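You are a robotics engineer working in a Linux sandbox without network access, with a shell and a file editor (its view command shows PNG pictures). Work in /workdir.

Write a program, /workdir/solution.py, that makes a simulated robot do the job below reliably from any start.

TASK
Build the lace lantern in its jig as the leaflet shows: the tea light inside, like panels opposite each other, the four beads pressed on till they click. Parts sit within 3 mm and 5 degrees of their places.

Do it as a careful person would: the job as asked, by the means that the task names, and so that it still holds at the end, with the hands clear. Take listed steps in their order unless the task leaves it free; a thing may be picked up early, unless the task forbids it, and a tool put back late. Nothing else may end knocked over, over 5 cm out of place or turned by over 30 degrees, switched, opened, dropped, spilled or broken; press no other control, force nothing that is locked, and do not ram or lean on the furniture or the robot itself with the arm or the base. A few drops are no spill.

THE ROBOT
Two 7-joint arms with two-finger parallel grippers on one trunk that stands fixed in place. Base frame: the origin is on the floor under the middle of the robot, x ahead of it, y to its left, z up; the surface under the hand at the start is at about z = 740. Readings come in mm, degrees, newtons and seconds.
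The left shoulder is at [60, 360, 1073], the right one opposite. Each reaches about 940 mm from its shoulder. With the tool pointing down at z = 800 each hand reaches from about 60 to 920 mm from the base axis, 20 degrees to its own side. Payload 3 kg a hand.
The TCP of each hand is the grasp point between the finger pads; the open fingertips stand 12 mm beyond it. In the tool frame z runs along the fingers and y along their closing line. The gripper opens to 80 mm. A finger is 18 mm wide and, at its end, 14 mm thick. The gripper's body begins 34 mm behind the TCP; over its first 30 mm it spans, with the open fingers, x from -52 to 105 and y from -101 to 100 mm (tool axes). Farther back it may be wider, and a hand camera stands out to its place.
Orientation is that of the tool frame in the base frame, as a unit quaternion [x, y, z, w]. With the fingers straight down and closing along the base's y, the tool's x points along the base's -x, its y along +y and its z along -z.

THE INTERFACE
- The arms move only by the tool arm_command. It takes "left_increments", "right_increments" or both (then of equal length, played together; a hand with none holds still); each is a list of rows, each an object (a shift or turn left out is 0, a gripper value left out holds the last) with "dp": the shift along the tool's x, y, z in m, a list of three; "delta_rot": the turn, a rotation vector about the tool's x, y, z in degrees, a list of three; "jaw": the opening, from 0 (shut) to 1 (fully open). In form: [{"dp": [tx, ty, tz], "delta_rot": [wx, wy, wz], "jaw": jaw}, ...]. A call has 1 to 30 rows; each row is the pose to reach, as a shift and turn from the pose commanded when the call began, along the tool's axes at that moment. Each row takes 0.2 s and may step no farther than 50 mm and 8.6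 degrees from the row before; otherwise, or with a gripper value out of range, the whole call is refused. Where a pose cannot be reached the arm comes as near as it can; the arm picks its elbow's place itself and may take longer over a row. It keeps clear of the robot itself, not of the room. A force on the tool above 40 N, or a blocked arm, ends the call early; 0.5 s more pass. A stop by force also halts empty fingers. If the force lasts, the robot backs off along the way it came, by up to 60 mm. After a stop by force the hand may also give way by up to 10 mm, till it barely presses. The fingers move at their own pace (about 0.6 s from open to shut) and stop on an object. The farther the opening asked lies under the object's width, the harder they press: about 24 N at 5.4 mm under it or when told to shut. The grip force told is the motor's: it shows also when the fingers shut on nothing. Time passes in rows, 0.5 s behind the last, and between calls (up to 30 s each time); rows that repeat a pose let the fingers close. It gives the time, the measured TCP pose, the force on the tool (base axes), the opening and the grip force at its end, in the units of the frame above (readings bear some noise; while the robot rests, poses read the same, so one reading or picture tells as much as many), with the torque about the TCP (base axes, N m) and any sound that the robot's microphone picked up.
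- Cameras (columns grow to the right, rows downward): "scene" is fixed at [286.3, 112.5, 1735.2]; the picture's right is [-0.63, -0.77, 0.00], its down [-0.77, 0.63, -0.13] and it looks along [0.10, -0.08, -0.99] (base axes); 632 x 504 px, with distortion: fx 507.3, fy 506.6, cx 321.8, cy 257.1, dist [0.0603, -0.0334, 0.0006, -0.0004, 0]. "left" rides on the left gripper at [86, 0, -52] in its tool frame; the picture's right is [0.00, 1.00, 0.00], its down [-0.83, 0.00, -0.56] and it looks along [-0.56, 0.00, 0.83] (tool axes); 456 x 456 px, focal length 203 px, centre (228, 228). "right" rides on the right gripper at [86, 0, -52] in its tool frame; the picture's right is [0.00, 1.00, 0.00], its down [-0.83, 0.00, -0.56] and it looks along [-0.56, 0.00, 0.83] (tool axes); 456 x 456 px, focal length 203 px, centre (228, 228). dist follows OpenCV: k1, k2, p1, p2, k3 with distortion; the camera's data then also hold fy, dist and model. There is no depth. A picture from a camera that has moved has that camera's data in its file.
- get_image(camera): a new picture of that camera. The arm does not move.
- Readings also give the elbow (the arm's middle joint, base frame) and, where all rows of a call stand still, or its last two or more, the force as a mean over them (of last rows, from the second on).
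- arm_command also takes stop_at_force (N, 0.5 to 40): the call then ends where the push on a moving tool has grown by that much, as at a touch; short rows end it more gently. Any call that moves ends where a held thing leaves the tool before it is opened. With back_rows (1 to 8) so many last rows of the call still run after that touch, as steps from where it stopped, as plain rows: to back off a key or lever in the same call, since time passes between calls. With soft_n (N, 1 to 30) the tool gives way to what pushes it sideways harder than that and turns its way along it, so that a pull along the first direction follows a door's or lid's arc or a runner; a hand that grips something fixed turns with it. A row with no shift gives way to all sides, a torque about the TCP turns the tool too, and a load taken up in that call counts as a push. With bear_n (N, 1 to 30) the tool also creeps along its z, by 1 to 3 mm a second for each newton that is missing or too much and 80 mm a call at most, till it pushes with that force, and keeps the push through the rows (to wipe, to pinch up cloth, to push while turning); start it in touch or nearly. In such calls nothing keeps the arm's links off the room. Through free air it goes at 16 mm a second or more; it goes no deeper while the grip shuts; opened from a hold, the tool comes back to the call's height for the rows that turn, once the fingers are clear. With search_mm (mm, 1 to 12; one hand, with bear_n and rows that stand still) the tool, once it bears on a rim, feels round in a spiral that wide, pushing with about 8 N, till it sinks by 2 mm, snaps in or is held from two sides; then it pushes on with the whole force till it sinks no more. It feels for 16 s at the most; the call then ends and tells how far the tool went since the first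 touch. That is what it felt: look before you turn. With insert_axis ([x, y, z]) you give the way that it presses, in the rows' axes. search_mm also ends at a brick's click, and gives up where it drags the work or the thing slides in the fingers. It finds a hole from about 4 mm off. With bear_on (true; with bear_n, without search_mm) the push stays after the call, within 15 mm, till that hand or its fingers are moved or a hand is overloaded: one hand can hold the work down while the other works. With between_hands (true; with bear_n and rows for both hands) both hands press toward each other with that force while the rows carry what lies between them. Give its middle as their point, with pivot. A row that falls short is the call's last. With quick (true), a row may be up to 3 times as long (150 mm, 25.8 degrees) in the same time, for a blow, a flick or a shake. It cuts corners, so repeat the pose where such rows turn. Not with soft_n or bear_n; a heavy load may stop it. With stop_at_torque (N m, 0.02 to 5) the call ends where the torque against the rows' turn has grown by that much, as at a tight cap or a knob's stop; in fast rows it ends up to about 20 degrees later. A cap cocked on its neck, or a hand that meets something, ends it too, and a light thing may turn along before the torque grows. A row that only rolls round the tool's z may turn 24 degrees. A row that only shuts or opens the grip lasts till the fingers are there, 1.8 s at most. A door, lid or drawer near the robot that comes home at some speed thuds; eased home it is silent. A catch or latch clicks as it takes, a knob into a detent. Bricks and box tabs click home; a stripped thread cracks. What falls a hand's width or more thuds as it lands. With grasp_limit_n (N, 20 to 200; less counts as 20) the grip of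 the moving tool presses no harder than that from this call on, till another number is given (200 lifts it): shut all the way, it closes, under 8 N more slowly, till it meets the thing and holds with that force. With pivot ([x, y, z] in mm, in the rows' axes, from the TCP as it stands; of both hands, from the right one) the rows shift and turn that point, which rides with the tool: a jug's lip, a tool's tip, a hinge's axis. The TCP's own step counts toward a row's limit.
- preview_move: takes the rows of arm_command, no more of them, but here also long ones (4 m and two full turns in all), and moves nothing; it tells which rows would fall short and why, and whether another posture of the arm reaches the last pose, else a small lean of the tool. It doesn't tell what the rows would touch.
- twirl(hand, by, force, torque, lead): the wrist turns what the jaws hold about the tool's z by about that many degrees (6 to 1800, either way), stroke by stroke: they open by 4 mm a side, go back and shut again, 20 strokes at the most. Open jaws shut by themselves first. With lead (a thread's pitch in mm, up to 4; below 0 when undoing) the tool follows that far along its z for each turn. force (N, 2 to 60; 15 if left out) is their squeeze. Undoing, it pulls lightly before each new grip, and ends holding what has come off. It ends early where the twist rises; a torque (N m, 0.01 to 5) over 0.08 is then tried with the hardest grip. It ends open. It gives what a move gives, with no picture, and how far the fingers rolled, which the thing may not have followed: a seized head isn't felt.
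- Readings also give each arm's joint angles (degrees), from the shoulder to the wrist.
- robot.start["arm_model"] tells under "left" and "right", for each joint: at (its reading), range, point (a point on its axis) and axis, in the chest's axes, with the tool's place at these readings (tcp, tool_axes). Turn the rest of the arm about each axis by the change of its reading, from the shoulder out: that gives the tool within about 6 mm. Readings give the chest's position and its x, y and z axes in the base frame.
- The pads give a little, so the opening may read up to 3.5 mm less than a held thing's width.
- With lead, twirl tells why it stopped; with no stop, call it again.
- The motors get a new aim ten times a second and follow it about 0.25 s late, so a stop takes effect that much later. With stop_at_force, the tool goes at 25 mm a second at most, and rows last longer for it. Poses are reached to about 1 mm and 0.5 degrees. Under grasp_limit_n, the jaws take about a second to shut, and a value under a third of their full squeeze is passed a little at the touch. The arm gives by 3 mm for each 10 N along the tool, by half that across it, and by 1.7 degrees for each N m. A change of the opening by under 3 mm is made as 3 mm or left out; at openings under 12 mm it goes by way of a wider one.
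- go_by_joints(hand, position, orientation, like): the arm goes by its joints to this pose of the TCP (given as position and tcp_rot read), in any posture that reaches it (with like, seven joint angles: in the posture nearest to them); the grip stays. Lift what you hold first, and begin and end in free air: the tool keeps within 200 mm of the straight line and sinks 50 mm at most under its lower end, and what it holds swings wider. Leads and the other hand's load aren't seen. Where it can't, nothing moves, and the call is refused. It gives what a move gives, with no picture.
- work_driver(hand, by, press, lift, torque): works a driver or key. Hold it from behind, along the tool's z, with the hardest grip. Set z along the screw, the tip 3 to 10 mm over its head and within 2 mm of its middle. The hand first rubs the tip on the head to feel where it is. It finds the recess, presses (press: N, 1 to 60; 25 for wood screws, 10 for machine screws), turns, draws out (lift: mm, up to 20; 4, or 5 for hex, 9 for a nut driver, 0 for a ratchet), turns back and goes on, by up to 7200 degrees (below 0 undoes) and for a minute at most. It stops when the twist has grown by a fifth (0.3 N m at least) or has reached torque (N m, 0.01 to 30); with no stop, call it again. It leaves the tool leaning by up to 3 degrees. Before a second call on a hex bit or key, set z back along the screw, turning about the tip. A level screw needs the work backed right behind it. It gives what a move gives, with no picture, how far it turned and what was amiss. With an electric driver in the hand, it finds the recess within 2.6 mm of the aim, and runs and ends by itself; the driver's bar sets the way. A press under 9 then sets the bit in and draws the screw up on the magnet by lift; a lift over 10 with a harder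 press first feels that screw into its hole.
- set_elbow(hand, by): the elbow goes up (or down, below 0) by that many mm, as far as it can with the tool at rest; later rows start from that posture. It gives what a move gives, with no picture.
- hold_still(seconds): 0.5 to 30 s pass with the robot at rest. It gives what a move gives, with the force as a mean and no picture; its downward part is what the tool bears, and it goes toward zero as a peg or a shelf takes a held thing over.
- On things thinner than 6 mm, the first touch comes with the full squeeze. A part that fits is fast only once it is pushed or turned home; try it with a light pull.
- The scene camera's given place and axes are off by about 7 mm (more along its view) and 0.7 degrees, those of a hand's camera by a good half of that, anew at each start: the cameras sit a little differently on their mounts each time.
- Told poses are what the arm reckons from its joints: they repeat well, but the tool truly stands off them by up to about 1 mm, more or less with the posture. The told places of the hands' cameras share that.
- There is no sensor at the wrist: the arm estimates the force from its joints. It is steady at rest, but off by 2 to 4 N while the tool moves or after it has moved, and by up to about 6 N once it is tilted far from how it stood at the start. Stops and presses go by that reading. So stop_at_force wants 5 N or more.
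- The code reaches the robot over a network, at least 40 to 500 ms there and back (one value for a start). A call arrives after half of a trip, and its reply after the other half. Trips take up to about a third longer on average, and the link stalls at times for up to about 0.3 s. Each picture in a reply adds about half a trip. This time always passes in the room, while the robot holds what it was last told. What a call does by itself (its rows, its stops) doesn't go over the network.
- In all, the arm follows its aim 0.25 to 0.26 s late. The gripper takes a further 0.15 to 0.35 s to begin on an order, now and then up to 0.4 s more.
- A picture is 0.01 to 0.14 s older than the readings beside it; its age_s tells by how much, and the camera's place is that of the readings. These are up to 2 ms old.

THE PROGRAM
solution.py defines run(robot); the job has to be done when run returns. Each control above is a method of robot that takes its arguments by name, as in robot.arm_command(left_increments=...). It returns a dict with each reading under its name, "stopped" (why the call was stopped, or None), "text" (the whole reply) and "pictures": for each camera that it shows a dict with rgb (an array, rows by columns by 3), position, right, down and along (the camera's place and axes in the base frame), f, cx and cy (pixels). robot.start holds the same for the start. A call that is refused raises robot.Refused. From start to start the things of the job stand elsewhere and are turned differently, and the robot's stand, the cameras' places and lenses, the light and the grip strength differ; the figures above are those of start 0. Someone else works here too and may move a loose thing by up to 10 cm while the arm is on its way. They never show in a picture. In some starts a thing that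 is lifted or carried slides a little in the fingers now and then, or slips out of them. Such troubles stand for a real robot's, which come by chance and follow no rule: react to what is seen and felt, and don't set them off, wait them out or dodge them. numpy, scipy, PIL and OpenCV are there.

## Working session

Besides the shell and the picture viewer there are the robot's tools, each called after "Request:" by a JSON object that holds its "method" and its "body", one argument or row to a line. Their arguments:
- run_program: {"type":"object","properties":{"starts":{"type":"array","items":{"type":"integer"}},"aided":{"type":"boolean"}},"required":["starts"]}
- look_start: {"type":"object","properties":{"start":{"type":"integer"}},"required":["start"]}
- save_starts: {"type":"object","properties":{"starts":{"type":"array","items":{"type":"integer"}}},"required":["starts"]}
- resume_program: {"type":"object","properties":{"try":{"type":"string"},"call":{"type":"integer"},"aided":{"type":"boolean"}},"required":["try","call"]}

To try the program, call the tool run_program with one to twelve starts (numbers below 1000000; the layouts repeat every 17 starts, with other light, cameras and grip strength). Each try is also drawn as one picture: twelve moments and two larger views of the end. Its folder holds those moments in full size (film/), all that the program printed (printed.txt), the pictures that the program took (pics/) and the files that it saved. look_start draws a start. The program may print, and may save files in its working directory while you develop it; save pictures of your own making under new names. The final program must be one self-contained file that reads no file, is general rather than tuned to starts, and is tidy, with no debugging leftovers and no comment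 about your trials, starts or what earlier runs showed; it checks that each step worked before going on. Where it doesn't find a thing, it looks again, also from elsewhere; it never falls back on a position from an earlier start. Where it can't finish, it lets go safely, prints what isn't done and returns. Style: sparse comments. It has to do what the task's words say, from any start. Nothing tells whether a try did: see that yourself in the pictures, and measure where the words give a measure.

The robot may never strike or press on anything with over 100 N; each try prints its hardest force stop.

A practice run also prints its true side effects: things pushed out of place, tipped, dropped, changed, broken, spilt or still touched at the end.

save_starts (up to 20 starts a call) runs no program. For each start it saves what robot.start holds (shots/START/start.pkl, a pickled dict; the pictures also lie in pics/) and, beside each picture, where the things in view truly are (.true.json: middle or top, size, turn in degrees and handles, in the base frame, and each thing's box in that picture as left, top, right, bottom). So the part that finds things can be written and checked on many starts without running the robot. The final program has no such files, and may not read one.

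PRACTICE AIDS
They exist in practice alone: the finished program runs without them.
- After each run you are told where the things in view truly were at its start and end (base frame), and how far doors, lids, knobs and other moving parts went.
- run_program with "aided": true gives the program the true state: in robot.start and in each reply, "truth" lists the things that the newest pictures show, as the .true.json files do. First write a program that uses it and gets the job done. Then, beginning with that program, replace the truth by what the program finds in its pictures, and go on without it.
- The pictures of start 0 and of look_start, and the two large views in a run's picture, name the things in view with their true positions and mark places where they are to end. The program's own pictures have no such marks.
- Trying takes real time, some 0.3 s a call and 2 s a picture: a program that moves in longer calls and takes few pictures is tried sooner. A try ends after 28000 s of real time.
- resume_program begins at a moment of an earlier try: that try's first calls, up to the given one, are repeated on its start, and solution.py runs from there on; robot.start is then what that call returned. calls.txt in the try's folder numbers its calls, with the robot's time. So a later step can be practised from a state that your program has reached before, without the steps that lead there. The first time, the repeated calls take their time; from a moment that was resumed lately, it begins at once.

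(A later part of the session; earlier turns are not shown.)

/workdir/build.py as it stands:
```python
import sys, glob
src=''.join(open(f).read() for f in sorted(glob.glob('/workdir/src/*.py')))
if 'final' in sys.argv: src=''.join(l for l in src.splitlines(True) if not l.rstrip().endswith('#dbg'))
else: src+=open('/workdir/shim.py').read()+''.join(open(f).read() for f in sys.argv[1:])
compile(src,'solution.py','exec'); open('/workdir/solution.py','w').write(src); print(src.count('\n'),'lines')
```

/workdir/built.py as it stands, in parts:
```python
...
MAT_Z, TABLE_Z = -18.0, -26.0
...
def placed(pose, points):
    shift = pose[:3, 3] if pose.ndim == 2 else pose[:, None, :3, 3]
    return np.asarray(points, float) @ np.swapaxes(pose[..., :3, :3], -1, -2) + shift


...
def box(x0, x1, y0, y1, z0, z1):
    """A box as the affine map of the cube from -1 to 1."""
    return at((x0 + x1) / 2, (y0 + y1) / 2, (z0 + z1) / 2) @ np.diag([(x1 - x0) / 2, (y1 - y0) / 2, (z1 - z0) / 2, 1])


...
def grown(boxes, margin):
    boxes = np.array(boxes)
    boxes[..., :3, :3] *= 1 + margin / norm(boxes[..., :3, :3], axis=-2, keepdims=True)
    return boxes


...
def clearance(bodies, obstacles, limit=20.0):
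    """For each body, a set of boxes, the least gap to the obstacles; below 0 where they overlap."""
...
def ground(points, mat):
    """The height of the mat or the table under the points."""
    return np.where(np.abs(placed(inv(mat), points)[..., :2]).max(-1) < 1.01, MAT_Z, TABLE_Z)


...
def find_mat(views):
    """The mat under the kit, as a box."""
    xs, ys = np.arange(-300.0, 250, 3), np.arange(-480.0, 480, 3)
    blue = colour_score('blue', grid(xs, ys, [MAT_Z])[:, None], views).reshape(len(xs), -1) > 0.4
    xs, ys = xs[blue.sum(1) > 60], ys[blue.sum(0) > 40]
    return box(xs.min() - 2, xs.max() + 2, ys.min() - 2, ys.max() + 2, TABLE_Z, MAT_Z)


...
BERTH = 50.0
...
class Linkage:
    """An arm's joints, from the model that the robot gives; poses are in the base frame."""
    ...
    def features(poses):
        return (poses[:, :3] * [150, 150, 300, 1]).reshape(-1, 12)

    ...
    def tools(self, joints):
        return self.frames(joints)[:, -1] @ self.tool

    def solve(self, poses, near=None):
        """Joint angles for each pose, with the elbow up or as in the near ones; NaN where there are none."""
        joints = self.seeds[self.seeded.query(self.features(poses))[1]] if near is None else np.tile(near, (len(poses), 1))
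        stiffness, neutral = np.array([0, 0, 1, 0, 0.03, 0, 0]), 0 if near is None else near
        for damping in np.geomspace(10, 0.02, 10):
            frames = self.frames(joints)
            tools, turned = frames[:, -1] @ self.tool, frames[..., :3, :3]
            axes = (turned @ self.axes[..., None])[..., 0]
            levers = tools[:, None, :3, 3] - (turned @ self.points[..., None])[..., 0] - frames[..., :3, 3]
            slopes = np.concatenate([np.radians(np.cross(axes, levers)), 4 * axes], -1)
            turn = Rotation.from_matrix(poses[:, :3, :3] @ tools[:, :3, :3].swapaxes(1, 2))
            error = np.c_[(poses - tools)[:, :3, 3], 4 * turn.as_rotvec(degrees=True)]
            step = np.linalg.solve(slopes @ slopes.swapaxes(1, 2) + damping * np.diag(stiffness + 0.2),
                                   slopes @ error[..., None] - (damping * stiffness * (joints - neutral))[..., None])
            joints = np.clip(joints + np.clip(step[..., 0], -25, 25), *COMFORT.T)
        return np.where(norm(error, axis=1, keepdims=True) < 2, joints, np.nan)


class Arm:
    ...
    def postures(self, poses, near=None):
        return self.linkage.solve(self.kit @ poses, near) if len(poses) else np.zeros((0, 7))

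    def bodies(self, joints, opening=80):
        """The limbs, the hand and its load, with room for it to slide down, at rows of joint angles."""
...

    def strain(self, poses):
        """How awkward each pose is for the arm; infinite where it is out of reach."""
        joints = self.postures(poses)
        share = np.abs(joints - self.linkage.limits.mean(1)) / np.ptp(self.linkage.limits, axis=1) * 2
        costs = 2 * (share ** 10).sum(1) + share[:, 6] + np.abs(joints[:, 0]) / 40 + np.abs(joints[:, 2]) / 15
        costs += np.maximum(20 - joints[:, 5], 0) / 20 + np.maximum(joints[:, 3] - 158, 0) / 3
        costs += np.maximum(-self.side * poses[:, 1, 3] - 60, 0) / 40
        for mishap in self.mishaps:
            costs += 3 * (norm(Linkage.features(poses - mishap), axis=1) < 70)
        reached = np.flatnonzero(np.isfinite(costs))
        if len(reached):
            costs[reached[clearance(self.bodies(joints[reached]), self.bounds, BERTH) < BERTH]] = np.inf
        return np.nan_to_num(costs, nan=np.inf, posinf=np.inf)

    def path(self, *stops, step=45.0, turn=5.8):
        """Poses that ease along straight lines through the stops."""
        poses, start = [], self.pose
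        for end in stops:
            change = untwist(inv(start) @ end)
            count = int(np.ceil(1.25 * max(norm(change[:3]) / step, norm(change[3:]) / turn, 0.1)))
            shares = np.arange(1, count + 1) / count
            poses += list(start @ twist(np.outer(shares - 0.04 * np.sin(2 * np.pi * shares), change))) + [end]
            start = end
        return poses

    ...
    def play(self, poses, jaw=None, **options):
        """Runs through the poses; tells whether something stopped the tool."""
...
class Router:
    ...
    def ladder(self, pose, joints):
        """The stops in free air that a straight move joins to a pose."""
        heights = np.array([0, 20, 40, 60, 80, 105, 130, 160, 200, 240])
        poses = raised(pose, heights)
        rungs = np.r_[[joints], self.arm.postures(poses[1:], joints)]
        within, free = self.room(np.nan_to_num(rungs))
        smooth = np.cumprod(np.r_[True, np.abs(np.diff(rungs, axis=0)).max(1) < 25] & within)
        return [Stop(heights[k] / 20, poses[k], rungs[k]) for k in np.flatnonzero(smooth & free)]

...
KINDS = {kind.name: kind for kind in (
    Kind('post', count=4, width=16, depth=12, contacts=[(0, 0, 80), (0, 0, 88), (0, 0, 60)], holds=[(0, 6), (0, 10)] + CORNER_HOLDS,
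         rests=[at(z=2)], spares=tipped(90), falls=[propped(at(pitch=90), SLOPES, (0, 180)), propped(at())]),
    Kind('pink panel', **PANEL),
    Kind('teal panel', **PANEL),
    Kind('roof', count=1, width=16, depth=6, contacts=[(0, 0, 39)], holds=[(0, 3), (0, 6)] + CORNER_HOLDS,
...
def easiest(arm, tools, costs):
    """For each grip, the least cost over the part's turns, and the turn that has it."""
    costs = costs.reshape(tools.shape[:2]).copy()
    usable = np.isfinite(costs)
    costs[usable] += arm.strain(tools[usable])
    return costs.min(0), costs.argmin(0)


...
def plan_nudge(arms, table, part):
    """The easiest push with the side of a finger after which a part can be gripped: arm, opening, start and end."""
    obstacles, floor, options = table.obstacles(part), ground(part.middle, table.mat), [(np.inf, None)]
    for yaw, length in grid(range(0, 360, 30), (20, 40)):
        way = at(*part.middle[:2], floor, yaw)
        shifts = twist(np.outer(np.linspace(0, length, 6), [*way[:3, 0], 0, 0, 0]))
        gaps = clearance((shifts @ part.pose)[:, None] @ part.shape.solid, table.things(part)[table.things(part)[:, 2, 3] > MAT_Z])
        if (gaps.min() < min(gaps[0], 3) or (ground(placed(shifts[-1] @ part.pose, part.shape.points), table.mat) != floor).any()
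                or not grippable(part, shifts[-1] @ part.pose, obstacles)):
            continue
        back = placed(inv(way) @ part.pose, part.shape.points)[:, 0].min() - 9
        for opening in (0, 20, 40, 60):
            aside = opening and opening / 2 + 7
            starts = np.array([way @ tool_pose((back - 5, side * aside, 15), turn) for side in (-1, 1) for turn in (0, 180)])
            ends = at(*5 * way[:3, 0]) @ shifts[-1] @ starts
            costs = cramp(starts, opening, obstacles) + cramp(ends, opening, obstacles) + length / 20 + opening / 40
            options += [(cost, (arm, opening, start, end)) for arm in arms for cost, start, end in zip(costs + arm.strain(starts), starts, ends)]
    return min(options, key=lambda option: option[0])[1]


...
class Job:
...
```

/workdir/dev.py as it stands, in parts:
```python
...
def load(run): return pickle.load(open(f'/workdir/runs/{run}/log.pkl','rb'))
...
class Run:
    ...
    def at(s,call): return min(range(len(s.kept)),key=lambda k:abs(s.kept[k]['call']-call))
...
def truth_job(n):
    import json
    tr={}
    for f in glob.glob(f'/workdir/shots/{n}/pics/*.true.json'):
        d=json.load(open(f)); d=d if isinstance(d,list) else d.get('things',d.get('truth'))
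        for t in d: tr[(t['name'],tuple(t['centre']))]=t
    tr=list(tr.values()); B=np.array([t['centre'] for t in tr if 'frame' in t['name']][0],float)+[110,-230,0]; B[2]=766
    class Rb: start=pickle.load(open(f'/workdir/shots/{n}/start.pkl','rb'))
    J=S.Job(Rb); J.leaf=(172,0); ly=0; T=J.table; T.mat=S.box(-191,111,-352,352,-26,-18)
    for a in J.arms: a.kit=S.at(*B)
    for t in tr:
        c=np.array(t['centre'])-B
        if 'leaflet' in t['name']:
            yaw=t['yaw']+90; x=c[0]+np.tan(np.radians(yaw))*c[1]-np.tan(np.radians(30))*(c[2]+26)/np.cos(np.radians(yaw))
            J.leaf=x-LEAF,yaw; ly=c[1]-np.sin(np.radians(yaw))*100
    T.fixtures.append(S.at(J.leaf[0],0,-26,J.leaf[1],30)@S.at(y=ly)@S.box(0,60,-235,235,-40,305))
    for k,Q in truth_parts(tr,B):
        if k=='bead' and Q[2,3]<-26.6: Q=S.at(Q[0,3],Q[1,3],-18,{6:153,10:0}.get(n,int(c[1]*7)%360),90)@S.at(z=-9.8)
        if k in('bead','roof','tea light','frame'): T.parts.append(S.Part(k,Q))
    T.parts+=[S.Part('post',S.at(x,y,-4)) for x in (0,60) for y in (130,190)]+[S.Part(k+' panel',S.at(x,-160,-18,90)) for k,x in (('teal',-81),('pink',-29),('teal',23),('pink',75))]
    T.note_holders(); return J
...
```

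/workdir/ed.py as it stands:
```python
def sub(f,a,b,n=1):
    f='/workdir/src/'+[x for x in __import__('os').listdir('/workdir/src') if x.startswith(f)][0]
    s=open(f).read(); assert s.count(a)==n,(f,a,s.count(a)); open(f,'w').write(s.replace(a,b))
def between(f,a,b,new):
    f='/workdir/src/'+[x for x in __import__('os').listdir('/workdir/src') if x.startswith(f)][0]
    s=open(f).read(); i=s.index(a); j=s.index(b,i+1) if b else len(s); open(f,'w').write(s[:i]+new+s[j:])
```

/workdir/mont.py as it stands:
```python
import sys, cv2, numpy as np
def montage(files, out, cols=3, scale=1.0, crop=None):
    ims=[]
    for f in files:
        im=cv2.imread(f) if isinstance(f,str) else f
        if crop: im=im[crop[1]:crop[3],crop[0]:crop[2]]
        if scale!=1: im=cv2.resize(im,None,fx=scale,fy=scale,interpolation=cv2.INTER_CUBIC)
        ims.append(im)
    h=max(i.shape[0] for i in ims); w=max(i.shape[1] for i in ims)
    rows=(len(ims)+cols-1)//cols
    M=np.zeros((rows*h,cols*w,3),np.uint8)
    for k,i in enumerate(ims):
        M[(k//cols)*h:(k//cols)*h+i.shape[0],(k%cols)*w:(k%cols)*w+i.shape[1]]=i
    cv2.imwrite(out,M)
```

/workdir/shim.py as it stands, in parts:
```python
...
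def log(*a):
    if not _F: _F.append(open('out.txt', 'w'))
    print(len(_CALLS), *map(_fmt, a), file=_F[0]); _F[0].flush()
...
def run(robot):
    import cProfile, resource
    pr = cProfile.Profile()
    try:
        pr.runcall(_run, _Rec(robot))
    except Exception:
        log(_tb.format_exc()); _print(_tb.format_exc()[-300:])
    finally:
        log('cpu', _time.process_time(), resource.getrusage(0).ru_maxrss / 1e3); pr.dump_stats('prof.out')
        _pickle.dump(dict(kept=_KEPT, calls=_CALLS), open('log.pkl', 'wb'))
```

```bash
cd /workdir && cat > e1.py <<'E'
from ed import *
sub('d',"stiffness, neutral = np.array([0, 0, 1, 0, 0.03, 0, 0]), 0 if near is None else near","stiffness = np.array([0, 0, 1, 0, 0.03, 0, 0]) * (near is None)")
sub('d',"(damping * stiffness * (joints - neutral))","(damping * stiffness * joints)")
sub('d',"if near is None else np.tile(near, (len(poses), 1))","if near is None else near + np.zeros((len(poses), 7))")
sub('d',"np.abs(np.diff(rungs, axis=0)).max(1) < 25]","np.abs(np.diff(rungs, axis=0)).max(1) < 30]")
between('d','    def strain(self','    def path(self','''    def strain(self, poses, headroom=0):
        """How awkward each pose is for the arm; infinite if it cannot get there, or not so far straight up from there."""
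        joints = self.postures(poses)
        reached, costs = np.flatnonzero(np.isfinite(joints[:, 0])), np.full(len(poses), np.inf)
        if not len(reached):
            return costs
        poses, joints = poses[reached], joints[reached]
        above = self.postures(at(z=headroom) @ poses, joints) if headroom else joints
        share = np.abs(joints - self.linkage.limits.mean(1)) / np.ptp(self.linkage.limits, axis=1) * 2
        effort = 2 * (share ** 10).sum(1) + share[:, 6] + np.abs(joints[:, :5]) @ [1 / 40, 0, 1 / 15, 0, 1 / 150]
        effort += np.maximum(20 - joints[:, 5], 0) / 20 + np.maximum(above[:, 3] - 162, 0) / 4
        effort += np.maximum(-self.side * poses[:, 1, 3] - 60, 0) / 40
        for mishap in self.mishaps:
            effort += 3 * (norm(Linkage.features(poses - mishap), axis=1) < 70)
        usable = (np.abs(above - joints).max(1) < 50) & (clearance(self.bodies(joints), self.bounds, BERTH) == BERTH)
        costs[reached[usable]] = effort[usable]
        return costs

''')
sub('e',"costs[usable] += arm.strain(tools[usable])","costs[usable] += arm.strain(tools[usable], 90)")
sub('e',"costs + arm.strain(starts), starts","costs + arm.strain(starts, 90), starts")
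sub('c',"return np.where(np.abs(placed(inv(mat), points)[..., :2]).max(-1) < 1.01, MAT_Z, TABLE_Z)","return np.where(np.abs(placed(inv(grown(mat, 4)), points)[..., :2]).max(-1) < 1, MAT_Z, TABLE_Z)")
sub('c',"box(xs.min() - 2, xs.max() + 2, ys.min() - 2, ys.max() + 2, TABLE_Z, MAT_Z)","box(xs.min() + 1, xs.max() - 1, ys.min() + 1, ys.max() - 1, TABLE_Z, MAT_Z)")
sub('c',"np.arange(-300.0, 250, 3), np.arange(-480.0, 480, 3)","np.arange(-300.0, 250, 2), np.arange(-480.0, 480, 3)")
sub('c',"ys[blue.sum(0) > 40]","ys[blue.sum(0) > 60]")
E
python3 e1.py; sed -i 's/T.mat=S.box(-191,111,-352,352/T.mat=S.box(-188.5,108.5,-348,348/' dev.py
(python3 -m cProfile -o p.out mock.py 0 1 2 3 4 5 6 7 8 > o1.txt 2>&1 & python3 mock.py 9 10 11 12 13 14 15 16 > o2.txt 2>&1; wait); cat o1.txt o2.txt | cut -c1-420; python3 -c "
import pstats; pstats.Stats('p.out').sort_stats('cumtime').print_stats(22)" | tail -22 | cut -c1-140
```

```text
0 35 s {'via': 2, 'swings': 75, 'legs': 97, 'zmax': 298} watch 14 loss 0.0 j5 88.0 
    tea R3 postL2 postL2 postL2 postL2 pinkR2 pinkR2 tealR2 tealR2 framL2 beadL3 beadL4 beadR4(20/20) beadL5(20/20) roofR2
1 38 s {'via': 0, 'swings': 80, 'legs': 102, 'zmax': 298, 'views': 4} watch 14 loss 0.1 j5 91.0 
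    tea R2 beadL3 postL2 postL2 postL2 postL2 pinkR2 pinkR2 tealR2 tealR2 framL2 beadR2 beadR3 beadL3 beadR7(30/30) roofR2
2 46 s {'via': 0, 'swings': 89, 'legs': 108, 'zmax': 298, 'views': 4} watch 15 loss 0.0 j5 114.0 
    tea L2 beadL6(0/0) beadL7(10/10) postL1 postL1 postL1 postL1 pinkR2 pinkR2 tealR2 tealR2 framL2 beadL2 beadR3 beadL2 beadR3 roofR2
3 33 s {'via': 0, 'swings': 69, 'legs': 83, 'zmax': 321} watch 12 loss 0.7 j5 88.0 
    tea L4(10/10) postL1 postL2 postL1 postL2 pinkR2 pinkR2 tealR2 tealR2 framL2 beadR3 beadR3 beadR4(0/0) beadL5(0/0) roofR2
4 42 s {'via': 2, 'swings': 94, 'legs': 116, 'zmax': 298, 'views': 4} watch 13 loss 0.0 j5 104.0 
    tea L3 beadR5(20/20) postL2 postL2 postL2 postL2 pinkR2 pinkR2 tealR2 tealR2 beadR6(20/20) framL2 beadR3 beadR4 beadR4(20/20) [nudge bead [ -4. -128. -8.26] right 40 [ 23. -150.13 -3. -127.28 127.28 0. ] [ 23. -125.13 -3. ]] beadR4(10/10) roofR2
5 25 s {'via': 2, 'swings': 83, 'legs': 109, 'zmax': 310, 'views': 4} watch 14 loss 0.1 j5 103.0 
    tea R3 postL2 postL2 postL2 postL2 pinkR2 pinkR2 tealR2 beadR11(10/10) tealR4(0/0) framL3 beadR2 beadL3 beadL4 beadR5(20/20) roofR2
6 44 s {'via': 0, 'swings': 95, 'legs': 121, 'zmax': 321, 'views': 4} watch 14 loss 0.7 j5 109.0 
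    tea L2 beadR5(10/10) beadR12(20/50) postL1 postL2 postL1 postL2 pinkR2 pinkR2 tealR2 tealR2 beadR8(20/20) framL2 beadR2 beadL3 beadL3 beadL5(10/10) roofR2
7 37 s {'via': 0, 'swings': 73, 'legs': 93, 'zmax': 298} watch 14 loss 0.2 j5 71.0 
    tea L3 postL2 postL2 postL2 postL2 pinkR2 pinkR2 tealR2 tealR3 framL3 beadR2 beadR4 beadL3 beadL4 roofR2
8 30 s {'via': 0, 'swings': 79, 'legs': 102, 'zmax': 298, 'views': 4} watch 13 loss 0.0 j5 77.0 
    tea L3 beadR10(30/30) postL2 postL2 postL2 postL2 pinkR2 pinkR2 tealR3 tealR3 framL4 [NO WAY right [ -1. -33. 0. 145. -0. 68. -91.] [-152.73 -88.18 262.48] [ 44. -34. 1. 167. -90. 11. 100.] 10 1 47.0] beadR3 beadR4 beadR6(0/0) beadR6(20/20) roofR2
9 30 s {'via': 0, 'swings': 65, 'legs': 88, 'zmax': 298} watch 10 loss 0.2 j5 95.0 
    tea R3 postL2 postL2 postL2 postL2 pinkR2 pinkR2 tealR2 tealR3 framL3 beadR3 beadR4 beadR5(10/10) beadR8(30/30) roofR4(20/20)
10 39 s {'via': 0, 'swings': 84, 'legs': 112, 'zmax': 298, 'views': 4} watch 12 loss 0.1 j5 99.0 
    tea R3 postL2 postL2 postL2 postL2 pinkR2 pinkR2 tealR2 beadR6(0/0) beadR13(20/50) tealR3 framL3 beadR2 beadL2 beadL4 beadR4(10/10) roofR4(20/20)
11 29 s {'via': 1, 'swings': 76, 'legs': 88, 'zmax': 320} watch 15 loss 0.0 j5 112.0 
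    tea R2 postL2 postL2 postL2 postL2 pinkR2 pinkR2 tealR2 tealR2 framL2 beadR2 beadR3 beadL3 beadL5(0/0) roofR2
12 27 s {'via': 2, 'swings': 73, 'legs': 87, 'zmax': 321} watch 13 loss 0.1 j5 78.0 
    tea L3 postL1 postL2 postL1 postL2 pinkR2 pinkR2 tealR3 tealR3 framL2 beadR2 beadR3 beadL5(10/10) beadL7(20/20) roofR3
13 34 s {'via': 0, 'swings': 90, 'legs': 104, 'zmax': 321, 'views': 4} watch 15 loss 0.1 j5 111.0 
    tea L2 beadR2 beadR3 postL1 postL2 postL1 postL2 pinkR1 pinkR1 tealR2 tealR2 framL1 beadR2 beadR2 beadR3 beadR4 roofR2
14 24 s {'via': 2, 'swings': 77, 'legs': 96, 'zmax': 298} watch 15 loss 0.1 j5 88.0 
    tea L3 postL2 postL2 postL2 postL2 pinkR2 pinkR2 tealR2 tealR2 framL2 beadR3 beadL4 beadR5(20/20) beadL7(20/20) roofR2
15 44 s {'via': 3, 'swings': 122, 'legs': 147, 'zmax': 321, 'views': 4} watch 15 loss 0.0 j5 78.0 
    tea L3 beadR4(0/0) beadL6(10/10) beadR11(20/50) postL1 postL2 postL1 postL2 pinkR2 beadR8(10/10) beadL8(40/30) pinkR2 tealR3 tealR3 framL2 beadL2 beadR2 beadR3 [nudge bead [ -6. -122. -8.26] right 40 [ 21. -144.12 -3. -127.28 127.28 0. ] [ 21. -119.12 -3. ]] beadR5(10/10) roofR3
16 30 s {'via': 2, 'swings': 77, 'legs': 94, 'zmax': 297} watch 15 loss 0.0 j5 103.0 
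    tea R3 postL2 postL2 postL2 postL2 pinkR2 pinkR2 tealR2 tealR2 framL2 beadR2 beadR3 beadR3 beadR6(10/10) roofR3
        9    0.002    0.000  329.253   36.584 /workdir/built.py:1734(build)
      153    0.004    0.000  329.251    2.152 /workdir/built.py:1721(persist)
      146    0.014    0.000  327.601    2.244 /workdir/built.py:1680(fit_part)
     8802    0.248    0.000  221.716    0.025 /workdir/built.py:804(postures)
     8719   64.583    0.007  221.464    0.025 /workdir/built.py:758(solve)
      423    0.287    0.001  216.508    0.512 /workdir/built.py:1216(best_plan)
     2062    0.550    0.000  186.129    0.090 /workdir/built.py:816(strain)
     1692    0.181    0.000  180.743    0.107 /workdir/built.py:1208(easiest)
      136    0.013    0.000  140.070    1.030 /workdir/built.py:1664(fetch)
       91    0.003    0.000  102.119    1.122 /workdir/built.py:1577(make_room)
     1271    0.070    0.000   84.659    0.067 /workdir/built.py:1319(move)
       55    0.004    0.000   78.039    1.419 /workdir/built.py:1239(hemmed_in)
      165    0.005    0.000   78.015    0.473 /workdir/built.py:1243(<genexpr>)
      732    0.234    0.000   74.504    0.102 mock.py:22(f2)
      732    7.736    0.011   74.267    0.101 /workdir/built.py:963(find)
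    98878   26.060    0.000   55.608    0.001 /workdir/built.py:748(frames)
      135    0.015    0.000   50.632    0.375 /workdir/built.py:1638(set_in)
      335    0.009    0.000   42.977    0.128 /workdir/built.py:1339(travel)
39815/20834    6.912    0.000   39.953    0.002 /workdir/built.py:112(clearance)
```

```bash
cd /workdir && python3 - <<'E'
s=open('/workdir/shim.py').read()
s=s.replace("dict(kept=_KEPT, calls=_CALLS)","dict(kept=_KEPT, calls=_CALLS, start={k: v for k, v in robot.start.items() if k != 'pictures'})")
open('/workdir/shim.py','w').write(s)
E
cat > x_drop.py <<'E'

_CAP = 1700
_ODDS = {'post': 0.3, 'tea light': 0.4, 'frame': 0.4, 'roof': 0.5, 'bead': 0.22, 'pink panel': 0.0, 'teal panel': 0.0}
_RND, _swing, _take, _DUE, _COUNT = np.random.default_rng(), Arm.swing, Job.take, [], collections.Counter()
def _take2(job, plan):
    _take(job, plan)
    n = plan.part.name
    _DUE[:] = [1] * int(_RND.random() < _ODDS[n] and _COUNT[n] < (2 if KINDS[n].count > 1 else 1))
def _swing2(arm, pose, joints):
    if arm.load and _DUE:
        _DUE.clear(); _COUNT[arm.load.name] += 1
        f = _RND.uniform(0, 0.9); q = arm.joints + f * (joints - arm.joints)
        _swing(arm, inv(arm.kit) @ arm.linkage.tools(q[None])[0], q)
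        log('INJECT', arm.load.name, f, (arm.pose @ arm.grip)[:3, 3])
        load, arm.load = arm.load, None
        arm.play([arm.pose] * 4, arm.opening + 12); arm.play([arm.pose], 0)
        arm.load = load; arm.play([arm.pose])
    _swing(arm, pose, joints)
Arm.swing, Job.take = _swing2, _take2
E
python3 build.py x_drop.py
```

```text
1806 lines
```

Request:
{"method": "run_program", "body": {
  "starts": [18,21,22,24,27,32]
}}

```text
start 18: the program crashed; ended at 0 s after 0 calls; force stops 0; side effects: none; picture: runs/020_start18/film.png
truly, at the start (base frame, mm): lantern post middle [564.0, 115.0, 813.0], turned -90.0 degrees; lantern post middle [564.0, 175.0, 813.0], turned -90.0 degrees; lantern post middle [504.0, 115.0, 813.0], turned -90.0 degrees; lantern post middle [504.0, 175.0, 813.0], turned -90.0 degrees; pink lace panel middle [579.0, -175.0, 796.0], turned -90.0 degrees; pink lace panel middle [475.0, -175.0, 796.0], turned -90.0 degrees; teal lace panel middle [527.0, -175.0, 796.0], turned -90.0 degrees; teal lace panel middle [423.0, -175.0, 796.0], turned -90.0 degrees; battery tea light middle [373.0, 25.0, 767.0], turned 12.0 degrees; lantern top frame middle [394.0, 215.0, 760.0], turned -90.0 degrees; lantern roof middle [463.0, -325.0, 771.0], turned -158.0 degrees; pearl end bead middle [607.0, 37.0, 757.0], turned 30.0 degrees; pearl end bead middle [534.0, -239.0, 757.0], turned 50.0 degrees; pearl end bead middle [305.0, -259.0, 749.0], turned -133.0 degrees; pearl end bead middle [367.0, -78.0, 757.0], turned 111.0 degrees; lantern leaflet middle [781.0, 4.0, 873.0], turned -79.0 degrees
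truly, at the end (base frame, mm): lantern post middle [564.0, 115.0, 813.0], turned -90.0 degrees; lantern post middle [564.0, 175.0, 813.0], turned -90.0 degrees; lantern post middle [504.0, 115.0, 813.0], turned -90.0 degrees; lantern post middle [504.0, 175.0, 813.0], turned -90.0 degrees; pink lace panel middle [579.0, -175.0, 796.0], turned -90.0 degrees; pink lace panel middle [475.0, -175.0, 796.0], turned -90.0 degrees; teal lace panel middle [527.0, -175.0, 796.0], turned -90.0 degrees; teal lace panel middle [423.0, -175.0, 796.0], turned -90.0 degrees; battery tea light middle [373.0, 25.0, 767.0], turned 12.0 degrees; lantern top frame middle [394.0, 215.0, 760.0], turned -90.0 degrees; lantern roof middle [463.0, -325.0, 771.0], turned -158.0 degrees; pearl end bead middle [607.0, 37.0, 757.0], turned 30.0 degrees; pearl end bead middle [534.0, -239.0, 757.0], turned 50.0 degrees; pearl end bead middle [305.0, -259.0, 749.0], turned -133.0 degrees; pearl end bead middle [367.0, -78.0, 757.0], turned 111.0 degrees; lantern leaflet middle [781.0, 4.0, 873.0], turned -79.0 degrees
Traceback (most recent call last):
  File "solution.py", line 1782, in run
    pr.runcall(_run, _Rec(robot))
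    ~~~~~~~~~~^^^^^^^^^^^^^^^^^^^
  File "solution.py", line 1744, in run
    Job(robot).build()
    ~~~~~~~~~~~~~~~~^^
  File "solution.py", line 1736, in build
    if self.persist('survey', lambda attempt: self.prepare()):
       ~~~~~~~~~~~~^^^^^^^^^^^^^^^^^^^^^^^^^^^^^^^^^^^^^^^^^^
  File "solution.py", line 1723, in persist
    log('==', title, self.readings['time_s'])  #dbg
    ~~~^^^^^^^^^^^^^^^^^^^^^^^^^^^^^^^^^^^^^^
  File "solution.py", line 1758, in log
    print(len(_CALLS), *map(_fmt, a), file=_F[0]); _F[0].flush()
    ~~~~~^^^^^^^^^^^^^^^^^^^^^^^^^^^^^^^^^^^^^^^^
TypeError: print() got an unexpected keyword argument 'file'

During handling of the above exception, another exception occurred:

Traceback (most recent call last):
  File "solution.py", line 1784, in run
    log(_tb.format_exc()); _print(_tb.format_exc()[-300:])
    ~~~^^^^^^^^^^^^^^^^^^
  File "solution.py", line 1758, in log
    print(len(_CALLS), *map(_fmt, a), file=_F[0]); _F[0].flush()
    ~~~~~^^^^^^^^^^^^^^^^^^^^^^^^^^^^^^^^^^^^^^^^
TypeError: print() got an unexpected keyword argument 'file'

During handling of the above exception, another exception occurred:

Traceback (most recent call last):
  File "solution.py", line 1786, in run
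    log('cpu', _time.process_time(), resource.getrusage(0).ru_maxrss / 1e3); pr.dump_stats('prof.out')
    ~~~^^^^^^^^^^^^^^^^^^^^^^^^^^^^^^^^^^^^^^^^^^^^^^^^^^^^^^^^^^^^^^^^^^^^
  File "solution.py", line 1758, in log
    print(len(_CALLS), *map(_fmt, a), file=_F[0]); _F[0].flush()
    ~~~~~^^^^^^^^^^^^^^^^^^^^^^^^^^^^^^^^^^^^^^^^
TypeError: print() got an unexpected keyword argument 'file'

start 21: the program crashed; ended at 0 s after 0 calls; force stops 0; side effects: none; picture: runs/020_start21/film.png
truly, at the start (base frame, mm): lantern post middle [564.0, 165.0, 813.0], turned -90.0 degrees; lantern post middle [564.0, 225.0, 813.0], turned -90.0 degrees; lantern post middle [504.0, 165.0, 813.0], turned -90.0 degrees; lantern post middle [504.0, 225.0, 813.0], turned -90.0 degrees; pink lace panel middle [579.0, -125.0, 796.0], turned -90.0 degrees; pink lace panel middle [475.0, -125.0, 796.0], turned -90.0 degrees; teal lace panel middle [527.0, -125.0, 796.0], turned -90.0 degrees; teal lace panel middle [423.0, -125.0, 796.0], turned -90.0 degrees; battery tea light middle [409.0, 159.0, 767.0], turned 53.0 degrees; lantern top frame middle [394.0, 265.0, 760.0], turned -90.0 degrees; lantern roof middle [548.0, -258.0, 771.0], turned 179.0 degrees; pearl end bead middle [595.0, -31.0, 757.0], turned 68.0 degrees; pearl end bead middle [339.0, -138.0, 757.0], turned 75.0 degrees; pearl end bead middle [430.0, -60.0, 757.0], turned -12.0 degrees; pearl end bead middle [500.0, -93.0, 757.0], turned -66.0 degrees; lantern base middle [504.0, 35.0, 757.0], turned -90.0 degrees
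truly, at the end (base frame, mm): lantern post middle [564.0, 165.0, 813.0], turned -90.0 degrees; lantern post middle [564.0, 225.0, 813.0], turned -90.0 degrees; lantern post middle [504.0, 165.0, 813.0], turned -90.0 degrees; lantern post middle [504.0, 225.0, 813.0], turned -90.0 degrees; pink lace panel middle [579.0, -125.0, 796.0], turned -90.0 degrees; pink lace panel middle [475.0, -125.0, 796.0], turned -90.0 degrees; teal lace panel middle [527.0, -125.0, 796.0], turned -90.0 degrees; teal lace panel middle [423.0, -125.0, 796.0], turned -90.0 degrees; battery tea light middle [409.0, 159.0, 767.0], turned 53.0 degrees; lantern top frame middle [394.0, 265.0, 760.0], turned -90.0 degrees; lantern roof middle [548.0, -258.0, 771.0], turned 179.0 degrees; pearl end bead middle [595.0, -31.0, 757.0], turned 68.0 degrees; pearl end bead middle [339.0, -138.0, 757.0], turned 75.0 degrees; pearl end bead middle [430.0, -60.0, 757.0], turned -12.0 degrees; pearl end bead middle [500.0, -93.0, 757.0], turned -66.0 degrees; lantern base middle [504.0, 35.0, 757.0], turned -90.0 degrees
Traceback (most recent call last):
  File "solution.py", line 1782, in run
    pr.runcall(_run, _Rec(robot))
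    ~~~~~~~~~~^^^^^^^^^^^^^^^^^^^
  File "solution.py", line 1744, in run
    Job(robot).build()
    ~~~~~~~~~~~~~~~~^^
  File "solution.py", line 1736, in build
    if self.persist('survey', lambda attempt: self.prepare()):
       ~~~~~~~~~~~~^^^^^^^^^^^^^^^^^^^^^^^^^^^^^^^^^^^^^^^^^^
  File "solution.py", line 1723, in persist
    log('==', title, self.readings['time_s'])  #dbg
    ~~~^^^^^^^^^^^^^^^^^^^^^^^^^^^^^^^^^^^^^^
  File "solution.py", line 1758, in log
    print(len(_CALLS), *map(_fmt, a), file=_F[0]); _F[0].flush()
    ~~~~~^^^^^^^^^^^^^^^^^^^^^^^^^^^^^^^^^^^^^^^^
TypeError: print() got an unexpected keyword argument 'file'

During handling of the above exception, another exception occurred:

Traceback (most recent call last):
  File "solution.py", line 1784, in run
    log(_tb.format_exc()); _print(_tb.format_exc()[-300:])
    ~~~^^^^^^^^^^^^^^^^^^
  File "solution.py", line 1758, in log
    print(len(_CALLS), *map(_fmt, a), file=_F[0]); _F[0].flush()
    ~~~~~^^^^^^^^^^^^^^^^^^^^^^^^^^^^^^^^^^^^^^^^
TypeError: print() got an unexpected keyword argument 'file'

During handling of the above exception, another exception occurred:

Traceback (most recent call last):
  File "solution.py", line 1786, in run
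    log('cpu', _time.process_time(), resource.getrusage(0).ru_maxrss / 1e3); pr.dump_stats('prof.out')
    ~~~^^^^^^^^^^^^^^^^^^^^^^^^^^^^^^^^^^^^^^^^^^^^^^^^^^^^^^^^^^^^^^^^^^^^
  File "solution.py", line 1758, in log
    print(len(_CALLS), *map(_fmt, a), file=_F[0]); _F[0].flush()
    ~~~~~^^^^^^^^^^^^^^^^^^^^^^^^^^^^^^^^^^^^^^^^
TypeError: print() got an unexpected keyword argument 'file'

start 22: the program crashed; ended at 0 s after 0 calls; force stops 0; side effects: none; picture: runs/020_start22/film.png
truly, at the start (base frame, mm): lantern post middle [514.0, 65.0, 813.0], turned -90.0 degrees; lantern post middle [514.0, 125.0, 813.0], turned -90.0 degrees; lantern post middle [454.0, 65.0, 813.0], turned -90.0 degrees; lantern post middle [454.0, 125.0, 813.0], turned -90.0 degrees; pink lace panel middle [529.0, -225.0, 796.0], turned -90.0 degrees; pink lace panel middle [425.0, -225.0, 796.0], turned -90.0 degrees; teal lace panel middle [477.0, -225.0, 796.0], turned -90.0 degrees; teal lace panel middle [373.0, -225.0, 796.0], turned -90.0 degrees; battery tea light middle [357.0, -45.0, 767.0], turned 95.0 degrees; lantern top frame middle [344.0, 165.0, 760.0], turned -90.0 degrees; lantern roof middle [415.0, -379.0, 771.0], turned 125.0 degrees; pearl end bead middle [519.0, -302.0, 757.0], turned -176.0 degrees; pearl end bead middle [553.0, 81.0, 757.0], turned 87.0 degrees; pearl end bead middle [443.0, -150.0, 757.0], turned 104.0 degrees; pearl end bead middle [328.0, -273.0, 757.0], turned -130.0 degrees; lantern leaflet middle [727.0, -47.0, 873.0], turned -84.0 degrees
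truly, at the end (base frame, mm): lantern post middle [514.0, 65.0, 813.0], turned -90.0 degrees; lantern post middle [514.0, 125.0, 813.0], turned -90.0 degrees; lantern post middle [454.0, 65.0, 813.0], turned -90.0 degrees; lantern post middle [454.0, 125.0, 813.0], turned -90.0 degrees; pink lace panel middle [529.0, -225.0, 796.0], turned -90.0 degrees; pink lace panel middle [425.0, -225.0, 796.0], turned -90.0 degrees; teal lace panel middle [477.0, -225.0, 796.0], turned -90.0 degrees; teal lace panel middle [373.0, -225.0, 796.0], turned -90.0 degrees; battery tea light middle [357.0, -45.0, 767.0], turned 95.0 degrees; lantern top frame middle [344.0, 165.0, 760.0], turned -90.0 degrees; lantern roof middle [415.0, -379.0, 771.0], turned 125.0 degrees; pearl end bead middle [519.0, -302.0, 757.0], turned -176.0 degrees; pearl end bead middle [553.0, 81.0, 757.0], turned 87.0 degrees; pearl end bead middle [443.0, -150.0, 757.0], turned 104.0 degrees; pearl end bead middle [328.0, -273.0, 757.0], turned -130.0 degrees; lantern leaflet middle [727.0, -47.0, 873.0], turned -84.0 degrees
Traceback (most recent call last):
  File "solution.py", line 1782, in run
    pr.runcall(_run, _Rec(robot))
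    ~~~~~~~~~~^^^^^^^^^^^^^^^^^^^
  File "solution.py", line 1744, in run
    Job(robot).build()
    ~~~~~~~~~~~~~~~~^^
  File "solution.py", line 1736, in build
    if self.persist('survey', lambda attempt: self.prepare()):
       ~~~~~~~~~~~~^^^^^^^^^^^^^^^^^^^^^^^^^^^^^^^^^^^^^^^^^^
  File "solution.py", line 1723, in persist
    log('==', title, self.readings['time_s'])  #dbg
    ~~~^^^^^^^^^^^^^^^^^^^^^^^^^^^^^^^^^^^^^^
  File "solution.py", line 1758, in log
    print(len(_CALLS), *map(_fmt, a), file=_F[0]); _F[0].flush()
    ~~~~~^^^^^^^^^^^^^^^^^^^^^^^^^^^^^^^^^^^^^^^^
TypeError: print() got an unexpected keyword argument 'file'

During handling of the above exception, another exception occurred:

Traceback (most recent call last):
  File "solution.py", line 1784, in run
    log(_tb.format_exc()); _print(_tb.format_exc()[-300:])
    ~~~^^^^^^^^^^^^^^^^^^
  File "solution.py", line 1758, in log
    print(len(_CALLS), *map(_fmt, a), file=_F[0]); _F[0].flush()
    ~~~~~^^^^^^^^^^^^^^^^^^^^^^^^^^^^^^^^^^^^^^^^
TypeError: print() got an unexpected keyword argument 'file'

During handling of the above exception, another exception occurred:

Traceback (most recent call last):
  File "solution.py", line 1786, in run
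    log('cpu', _time.process_time(), resource.getrusage(0).ru_maxrss / 1e3); pr.dump_stats('prof.out')
    ~~~^^^^^^^^^^^^^^^^^^^^^^^^^^^^^^^^^^^^^^^^^^^^^^^^^^^^^^^^^^^^^^^^^^^^
  File "solution.py", line 1758, in log
    print(len(_CALLS), *map(_fmt, a), file=_F[0]); _F[0].flush()
    ~~~~~^^^^^^^^^^^^^^^^^^^^^^^^^^^^^^^^^^^^^^^^
TypeError: print() got an unexpected keyword argument 'file'

start 24: the program crashed; ended at 0 s after 0 calls; force stops 0; side effects: none; picture: runs/020_start24/film.png
truly, at the start (base frame, mm): lantern post middle [514.0, 115.0, 813.0], turned -90.0 degrees; lantern post middle [514.0, 175.0, 813.0], turned -90.0 degrees; lantern post middle [454.0, 115.0, 813.0], turned -90.0 degrees; lantern post middle [454.0, 175.0, 813.0], turned -90.0 degrees; pink lace panel middle [529.0, -175.0, 796.0], turned -90.0 degrees; pink lace panel middle [425.0, -175.0, 796.0], turned -90.0 degrees; teal lace panel middle [477.0, -175.0, 796.0], turned -90.0 degrees; teal lace panel middle [373.0, -175.0, 796.0], turned -90.0 degrees; battery tea light middle [358.0, 91.0, 767.0], turned -41.0 degrees; lantern top frame middle [344.0, 215.0, 760.0], turned -90.0 degrees; lantern roof middle [482.0, -297.0, 771.0], turned -85.0 degrees; pearl end bead middle [265.0, -71.0, 757.0], turned -86.0 degrees; pearl end bead middle [279.0, 10.0, 757.0], turned -95.0 degrees; pearl end bead middle [290.0, 67.0, 757.0], turned -32.0 degrees; pearl end bead middle [552.0, -257.0, 757.0], turned 21.0 degrees; lantern leaflet middle [721.0, -20.0, 873.0], turned -81.0 degrees
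truly, at the end (base frame, mm): lantern post middle [514.0, 115.0, 813.0], turned -90.0 degrees; lantern post middle [514.0, 175.0, 813.0], turned -90.0 degrees; lantern post middle [454.0, 115.0, 813.0], turned -90.0 degrees; lantern post middle [454.0, 175.0, 813.0], turned -90.0 degrees; pink lace panel middle [529.0, -175.0, 796.0], turned -90.0 degrees; pink lace panel middle [425.0, -175.0, 796.0], turned -90.0 degrees; teal lace panel middle [477.0, -175.0, 796.0], turned -90.0 degrees; teal lace panel middle [373.0, -175.0, 796.0], turned -90.0 degrees; battery tea light middle [358.0, 91.0, 767.0], turned -41.0 degrees; lantern top frame middle [344.0, 215.0, 760.0], turned -90.0 degrees; lantern roof middle [482.0, -297.0, 771.0], turned -85.0 degrees; pearl end bead middle [265.0, -71.0, 757.0], turned -86.0 degrees; pearl end bead middle [279.0, 10.0, 757.0], turned -95.0 degrees; pearl end bead middle [290.0, 67.0, 757.0], turned -32.0 degrees; pearl end bead middle [552.0, -257.0, 757.0], turned 21.0 degrees; lantern leaflet middle [721.0, -20.0, 873.0], turned -81.0 degrees
Traceback (most recent call last):
  File "solution.py", line 1782, in run
    pr.runcall(_run, _Rec(robot))
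    ~~~~~~~~~~^^^^^^^^^^^^^^^^^^^
  File "solution.py", line 1744, in run
    Job(robot).build()
    ~~~~~~~~~~~~~~~~^^
  File "solution.py", line 1736, in build
    if self.persist('survey', lambda attempt: self.prepare()):
       ~~~~~~~~~~~~^^^^^^^^^^^^^^^^^^^^^^^^^^^^^^^^^^^^^^^^^^
  File "solution.py", line 1723, in persist
    log('==', title, self.readings['time_s'])  #dbg
    ~~~^^^^^^^^^^^^^^^^^^^^^^^^^^^^^^^^^^^^^^
  File "solution.py", line 1758, in log
    print(len(_CALLS), *map(_fmt, a), file=_F[0]); _F[0].flush()
    ~~~~~^^^^^^^^^^^^^^^^^^^^^^^^^^^^^^^^^^^^^^^^
TypeError: print() got an unexpected keyword argument 'file'

During handling of the above exception, another exception occurred:

Traceback (most recent call last):
  File "solution.py", line 1784, in run
    log(_tb.format_exc()); _print(_tb.format_exc()[-300:])
    ~~~^^^^^^^^^^^^^^^^^^
  File "solution.py", line 1758, in log
    print(len(_CALLS), *map(_fmt, a), file=_F[0]); _F[0].flush()
    ~~~~~^^^^^^^^^^^^^^^^^^^^^^^^^^^^^^^^^^^^^^^^
TypeError: print() got an unexpected keyword argument 'file'

During handling of the above exception, another exception occurred:

Traceback (most recent call last):
  File "solution.py", line 1786, in run
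    log('cpu', _time.process_time(), resource.getrusage(0).ru_maxrss / 1e3); pr.dump_stats('prof.out')
    ~~~^^^^^^^^^^^^^^^^^^^^^^^^^^^^^^^^^^^^^^^^^^^^^^^^^^^^^^^^^^^^^^^^^^^^
  File "solution.py", line 1758, in log
    print(len(_CALLS), *map(_fmt, a), file=_F[0]); _F[0].flush()
    ~~~~~^^^^^^^^^^^^^^^^^^^^^^^^^^^^^^^^^^^^^^^^
TypeError: print() got an unexpected keyword argument 'file'

start 27: the program crashed; ended at 0 s after 0 calls; force stops 0; side effects: none; picture: runs/020_start27/film.png
truly, at the start (base frame, mm): lantern post middle [514.0, 115.0, 813.0], turned -90.0 degrees; lantern post middle [514.0, 175.0, 813.0], turned -90.0 degrees; lantern post middle [454.0, 115.0, 813.0], turned -90.0 degrees; lantern post middle [454.0, 175.0, 813.0], turned -90.0 degrees; pink lace panel middle [529.0, -175.0, 796.0], turned -90.0 degrees; pink lace panel middle [425.0, -175.0, 796.0], turned -90.0 degrees; teal lace panel middle [477.0, -175.0, 796.0], turned -90.0 degrees; teal lace panel middle [373.0, -175.0, 796.0], turned -90.0 degrees; battery tea light middle [346.0, 48.0, 767.0], turned 132.0 degrees; lantern top frame middle [344.0, 215.0, 760.0], turned -90.0 degrees; lantern roof middle [372.0, -345.0, 771.0], turned 55.0 degrees; pearl end bead middle [562.0, 156.0, 757.0], turned -93.0 degrees; pearl end bead middle [580.0, -190.0, 748.0], turned 99.0 degrees; pearl end bead middle [523.0, -288.0, 757.0], turned 70.0 degrees; pearl end bead middle [366.0, -236.0, 757.0], turned 6.0 degrees; lantern leaflet middle [730.0, -108.0, 873.0], turned -99.0 degrees
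truly, at the end (base frame, mm): lantern post middle [514.0, 115.0, 813.0], turned -90.0 degrees; lantern post middle [514.0, 175.0, 813.0], turned -90.0 degrees; lantern post middle [454.0, 115.0, 813.0], turned -90.0 degrees; lantern post middle [454.0, 175.0, 813.0], turned -90.0 degrees; pink lace panel middle [529.0, -175.0, 796.0], turned -90.0 degrees; pink lace panel middle [425.0, -175.0, 796.0], turned -90.0 degrees; teal lace panel middle [477.0, -175.0, 796.0], turned -90.0 degrees; teal lace panel middle [373.0, -175.0, 796.0], turned -90.0 degrees; battery tea light middle [346.0, 48.0, 767.0], turned 132.0 degrees; lantern top frame middle [344.0, 215.0, 760.0], turned -90.0 degrees; lantern roof middle [372.0, -345.0, 771.0], turned 55.0 degrees; pearl end bead middle [562.0, 156.0, 757.0], turned -93.0 degrees; pearl end bead middle [580.0, -190.0, 748.0], turned 99.0 degrees; pearl end bead middle [523.0, -288.0, 757.0], turned 70.0 degrees; pearl end bead middle [366.0, -236.0, 757.0], turned 6.0 degrees; lantern leaflet middle [730.0, -108.0, 873.0], turned -99.0 degrees
Traceback (most recent call last):
  File "solution.py", line 1782, in run
    pr.runcall(_run, _Rec(robot))
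    ~~~~~~~~~~^^^^^^^^^^^^^^^^^^^
  File "solution.py", line 1744, in run
    Job(robot).build()
    ~~~~~~~~~~~~~~~~^^
  File "solution.py", line 1736, in build
    if self.persist('survey', lambda attempt: self.prepare()):
       ~~~~~~~~~~~~^^^^^^^^^^^^^^^^^^^^^^^^^^^^^^^^^^^^^^^^^^
  File "solution.py", line 1723, in persist
    log('==', title, self.readings['time_s'])  #dbg
    ~~~^^^^^^^^^^^^^^^^^^^^^^^^^^^^^^^^^^^^^^
  File "solution.py", line 1758, in log
    print(len(_CALLS), *map(_fmt, a), file=_F[0]); _F[0].flush()
    ~~~~~^^^^^^^^^^^^^^^^^^^^^^^^^^^^^^^^^^^^^^^^
TypeError: print() got an unexpected keyword argument 'file'

During handling of the above exception, another exception occurred:

Traceback (most recent call last):
  File "solution.py", line 1784, in run
    log(_tb.format_exc()); _print(_tb.format_exc()[-300:])
    ~~~^^^^^^^^^^^^^^^^^^
  File "solution.py", line 1758, in log
    print(len(_CALLS), *map(_fmt, a), file=_F[0]); _F[0].flush()
    ~~~~~^^^^^^^^^^^^^^^^^^^^^^^^^^^^^^^^^^^^^^^^
TypeError: print() got an unexpected keyword argument 'file'

During handling of the above exception, another exception occurred:

Traceback (most recent call last):
  File "solution.py", line 1786, in run
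    log('cpu', _time.process_time(), resource.getrusage(0).ru_maxrss / 1e3); pr.dump_stats('prof.out')
    ~~~^^^^^^^^^^^^^^^^^^^^^^^^^^^^^^^^^^^^^^^^^^^^^^^^^^^^^^^^^^^^^^^^^^^^
  File "solution.py", line 1758, in log
    print(len(_CALLS), *map(_fmt, a), file=_F[0]); _F[0].flush()
    ~~~~~^^^^^^^^^^^^^^^^^^^^^^^^^^^^^^^^^^^^^^^^
TypeError: print() got an unexpected keyword argument 'file'

start 32: the program crashed; ended at 0 s after 0 calls; force stops 0; side effects: none; picture: runs/020_start32/film.png
truly, at the start (base frame, mm): lantern post middle [564.0, 215.0, 813.0], turned -90.0 degrees; lantern post middle [564.0, 275.0, 813.0], turned -90.0 degrees; lantern post middle [504.0, 215.0, 813.0], turned -90.0 degrees; lantern post middle [504.0, 275.0, 813.0], turned -90.0 degrees; pink lace panel middle [579.0, -75.0, 796.0], turned -90.0 degrees; pink lace panel middle [475.0, -75.0, 796.0], turned -90.0 degrees; teal lace panel middle [527.0, -75.0, 796.0], turned -90.0 degrees; teal lace panel middle [423.0, -75.0, 796.0], turned -90.0 degrees; battery tea light middle [372.0, 97.0, 767.0], turned 110.0 degrees; lantern top frame middle [394.0, 315.0, 760.0], turned -90.0 degrees; lantern roof middle [405.0, -233.0, 771.0], turned -159.0 degrees; pearl end bead middle [498.0, -37.0, 757.0], turned 87.0 degrees; pearl end bead middle [666.0, -40.0, 748.0], turned 88.0 degrees; pearl end bead middle [587.0, 84.0, 757.0], turned -30.0 degrees; pearl end bead middle [668.0, 41.0, 748.0], turned -92.0 degrees; lantern base middle [504.0, 85.0, 757.0], turned -90.0 degrees
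truly, at the end (base frame, mm): lantern post middle [564.0, 215.0, 813.0], turned -90.0 degrees; lantern post middle [564.0, 275.0, 813.0], turned -90.0 degrees; lantern post middle [504.0, 215.0, 813.0], turned -90.0 degrees; lantern post middle [504.0, 275.0, 813.0], turned -90.0 degrees; pink lace panel middle [579.0, -75.0, 796.0], turned -90.0 degrees; pink lace panel middle [475.0, -75.0, 796.0], turned -90.0 degrees; teal lace panel middle [527.0, -75.0, 796.0], turned -90.0 degrees; teal lace panel middle [423.0, -75.0, 796.0], turned -90.0 degrees; battery tea light middle [372.0, 97.0, 767.0], turned 110.0 degrees; lantern top frame middle [394.0, 315.0, 760.0], turned -90.0 degrees; lantern roof middle [405.0, -233.0, 771.0], turned -159.0 degrees; pearl end bead middle [498.0, -37.0, 757.0], turned 87.0 degrees; pearl end bead middle [666.0, -40.0, 748.0], turned 88.0 degrees; pearl end bead middle [587.0, 84.0, 757.0], turned -30.0 degrees; pearl end bead middle [668.0, 41.0, 748.0], turned -92.0 degrees; lantern base middle [504.0, 85.0, 757.0], turned -90.0 degrees
Traceback (most recent call last):
  File "solution.py", line 1782, in run
    pr.runcall(_run, _Rec(robot))
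    ~~~~~~~~~~^^^^^^^^^^^^^^^^^^^
  File "solution.py", line 1744, in run
    Job(robot).build()
    ~~~~~~~~~~~~~~~~^^
  File "solution.py", line 1736, in build
    if self.persist('survey', lambda attempt: self.prepare()):
       ~~~~~~~~~~~~^^^^^^^^^^^^^^^^^^^^^^^^^^^^^^^^^^^^^^^^^^
  File "solution.py", line 1723, in persist
    log('==', title, self.readings['time_s'])  #dbg
    ~~~^^^^^^^^^^^^^^^^^^^^^^^^^^^^^^^^^^^^^^
  File "solution.py", line 1758, in log
    print(len(_CALLS), *map(_fmt, a), file=_F[0]); _F[0].flush()
    ~~~~~^^^^^^^^^^^^^^^^^^^^^^^^^^^^^^^^^^^^^^^^
TypeError: print() got an unexpected keyword argument 'file'

During handling of the above exception, another exception occurred:

Traceback (most recent call last):
  File "solution.py", line 1784, in run
    log(_tb.format_exc()); _print(_tb.format_exc()[-300:])
    ~~~^^^^^^^^^^^^^^^^^^
  File "solution.py", line 1758, in log
    print(len(_CALLS), *map(_fmt, a), file=_F[0]); _F[0].flush()
    ~~~~~^^^^^^^^^^^^^^^^^^^^^^^^^^^^^^^^^^^^^^^^
TypeError: print() got an unexpected keyword argument 'file'

During handling of the above exception, another exception occurred:

Traceback (most recent call last):
  File "solution.py", line 1786, in run
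    log('cpu', _time.process_time(), resource.getrusage(0).ru_maxrss / 1e3); pr.dump_stats('prof.out')
    ~~~^^^^^^^^^^^^^^^^^^^^^^^^^^^^^^^^^^^^^^^^^^^^^^^^^^^^^^^^^^^^^^^^^^^^
  File "solution.py", line 1758, in log
    print(len(_CALLS), *map(_fmt, a), file=_F[0]); _F[0].flush()
    ~~~~~^^^^^^^^^^^^^^^^^^^^^^^^^^^^^^^^^^^^^^^^
TypeError: print() got an unexpected keyword argument 'file'
```

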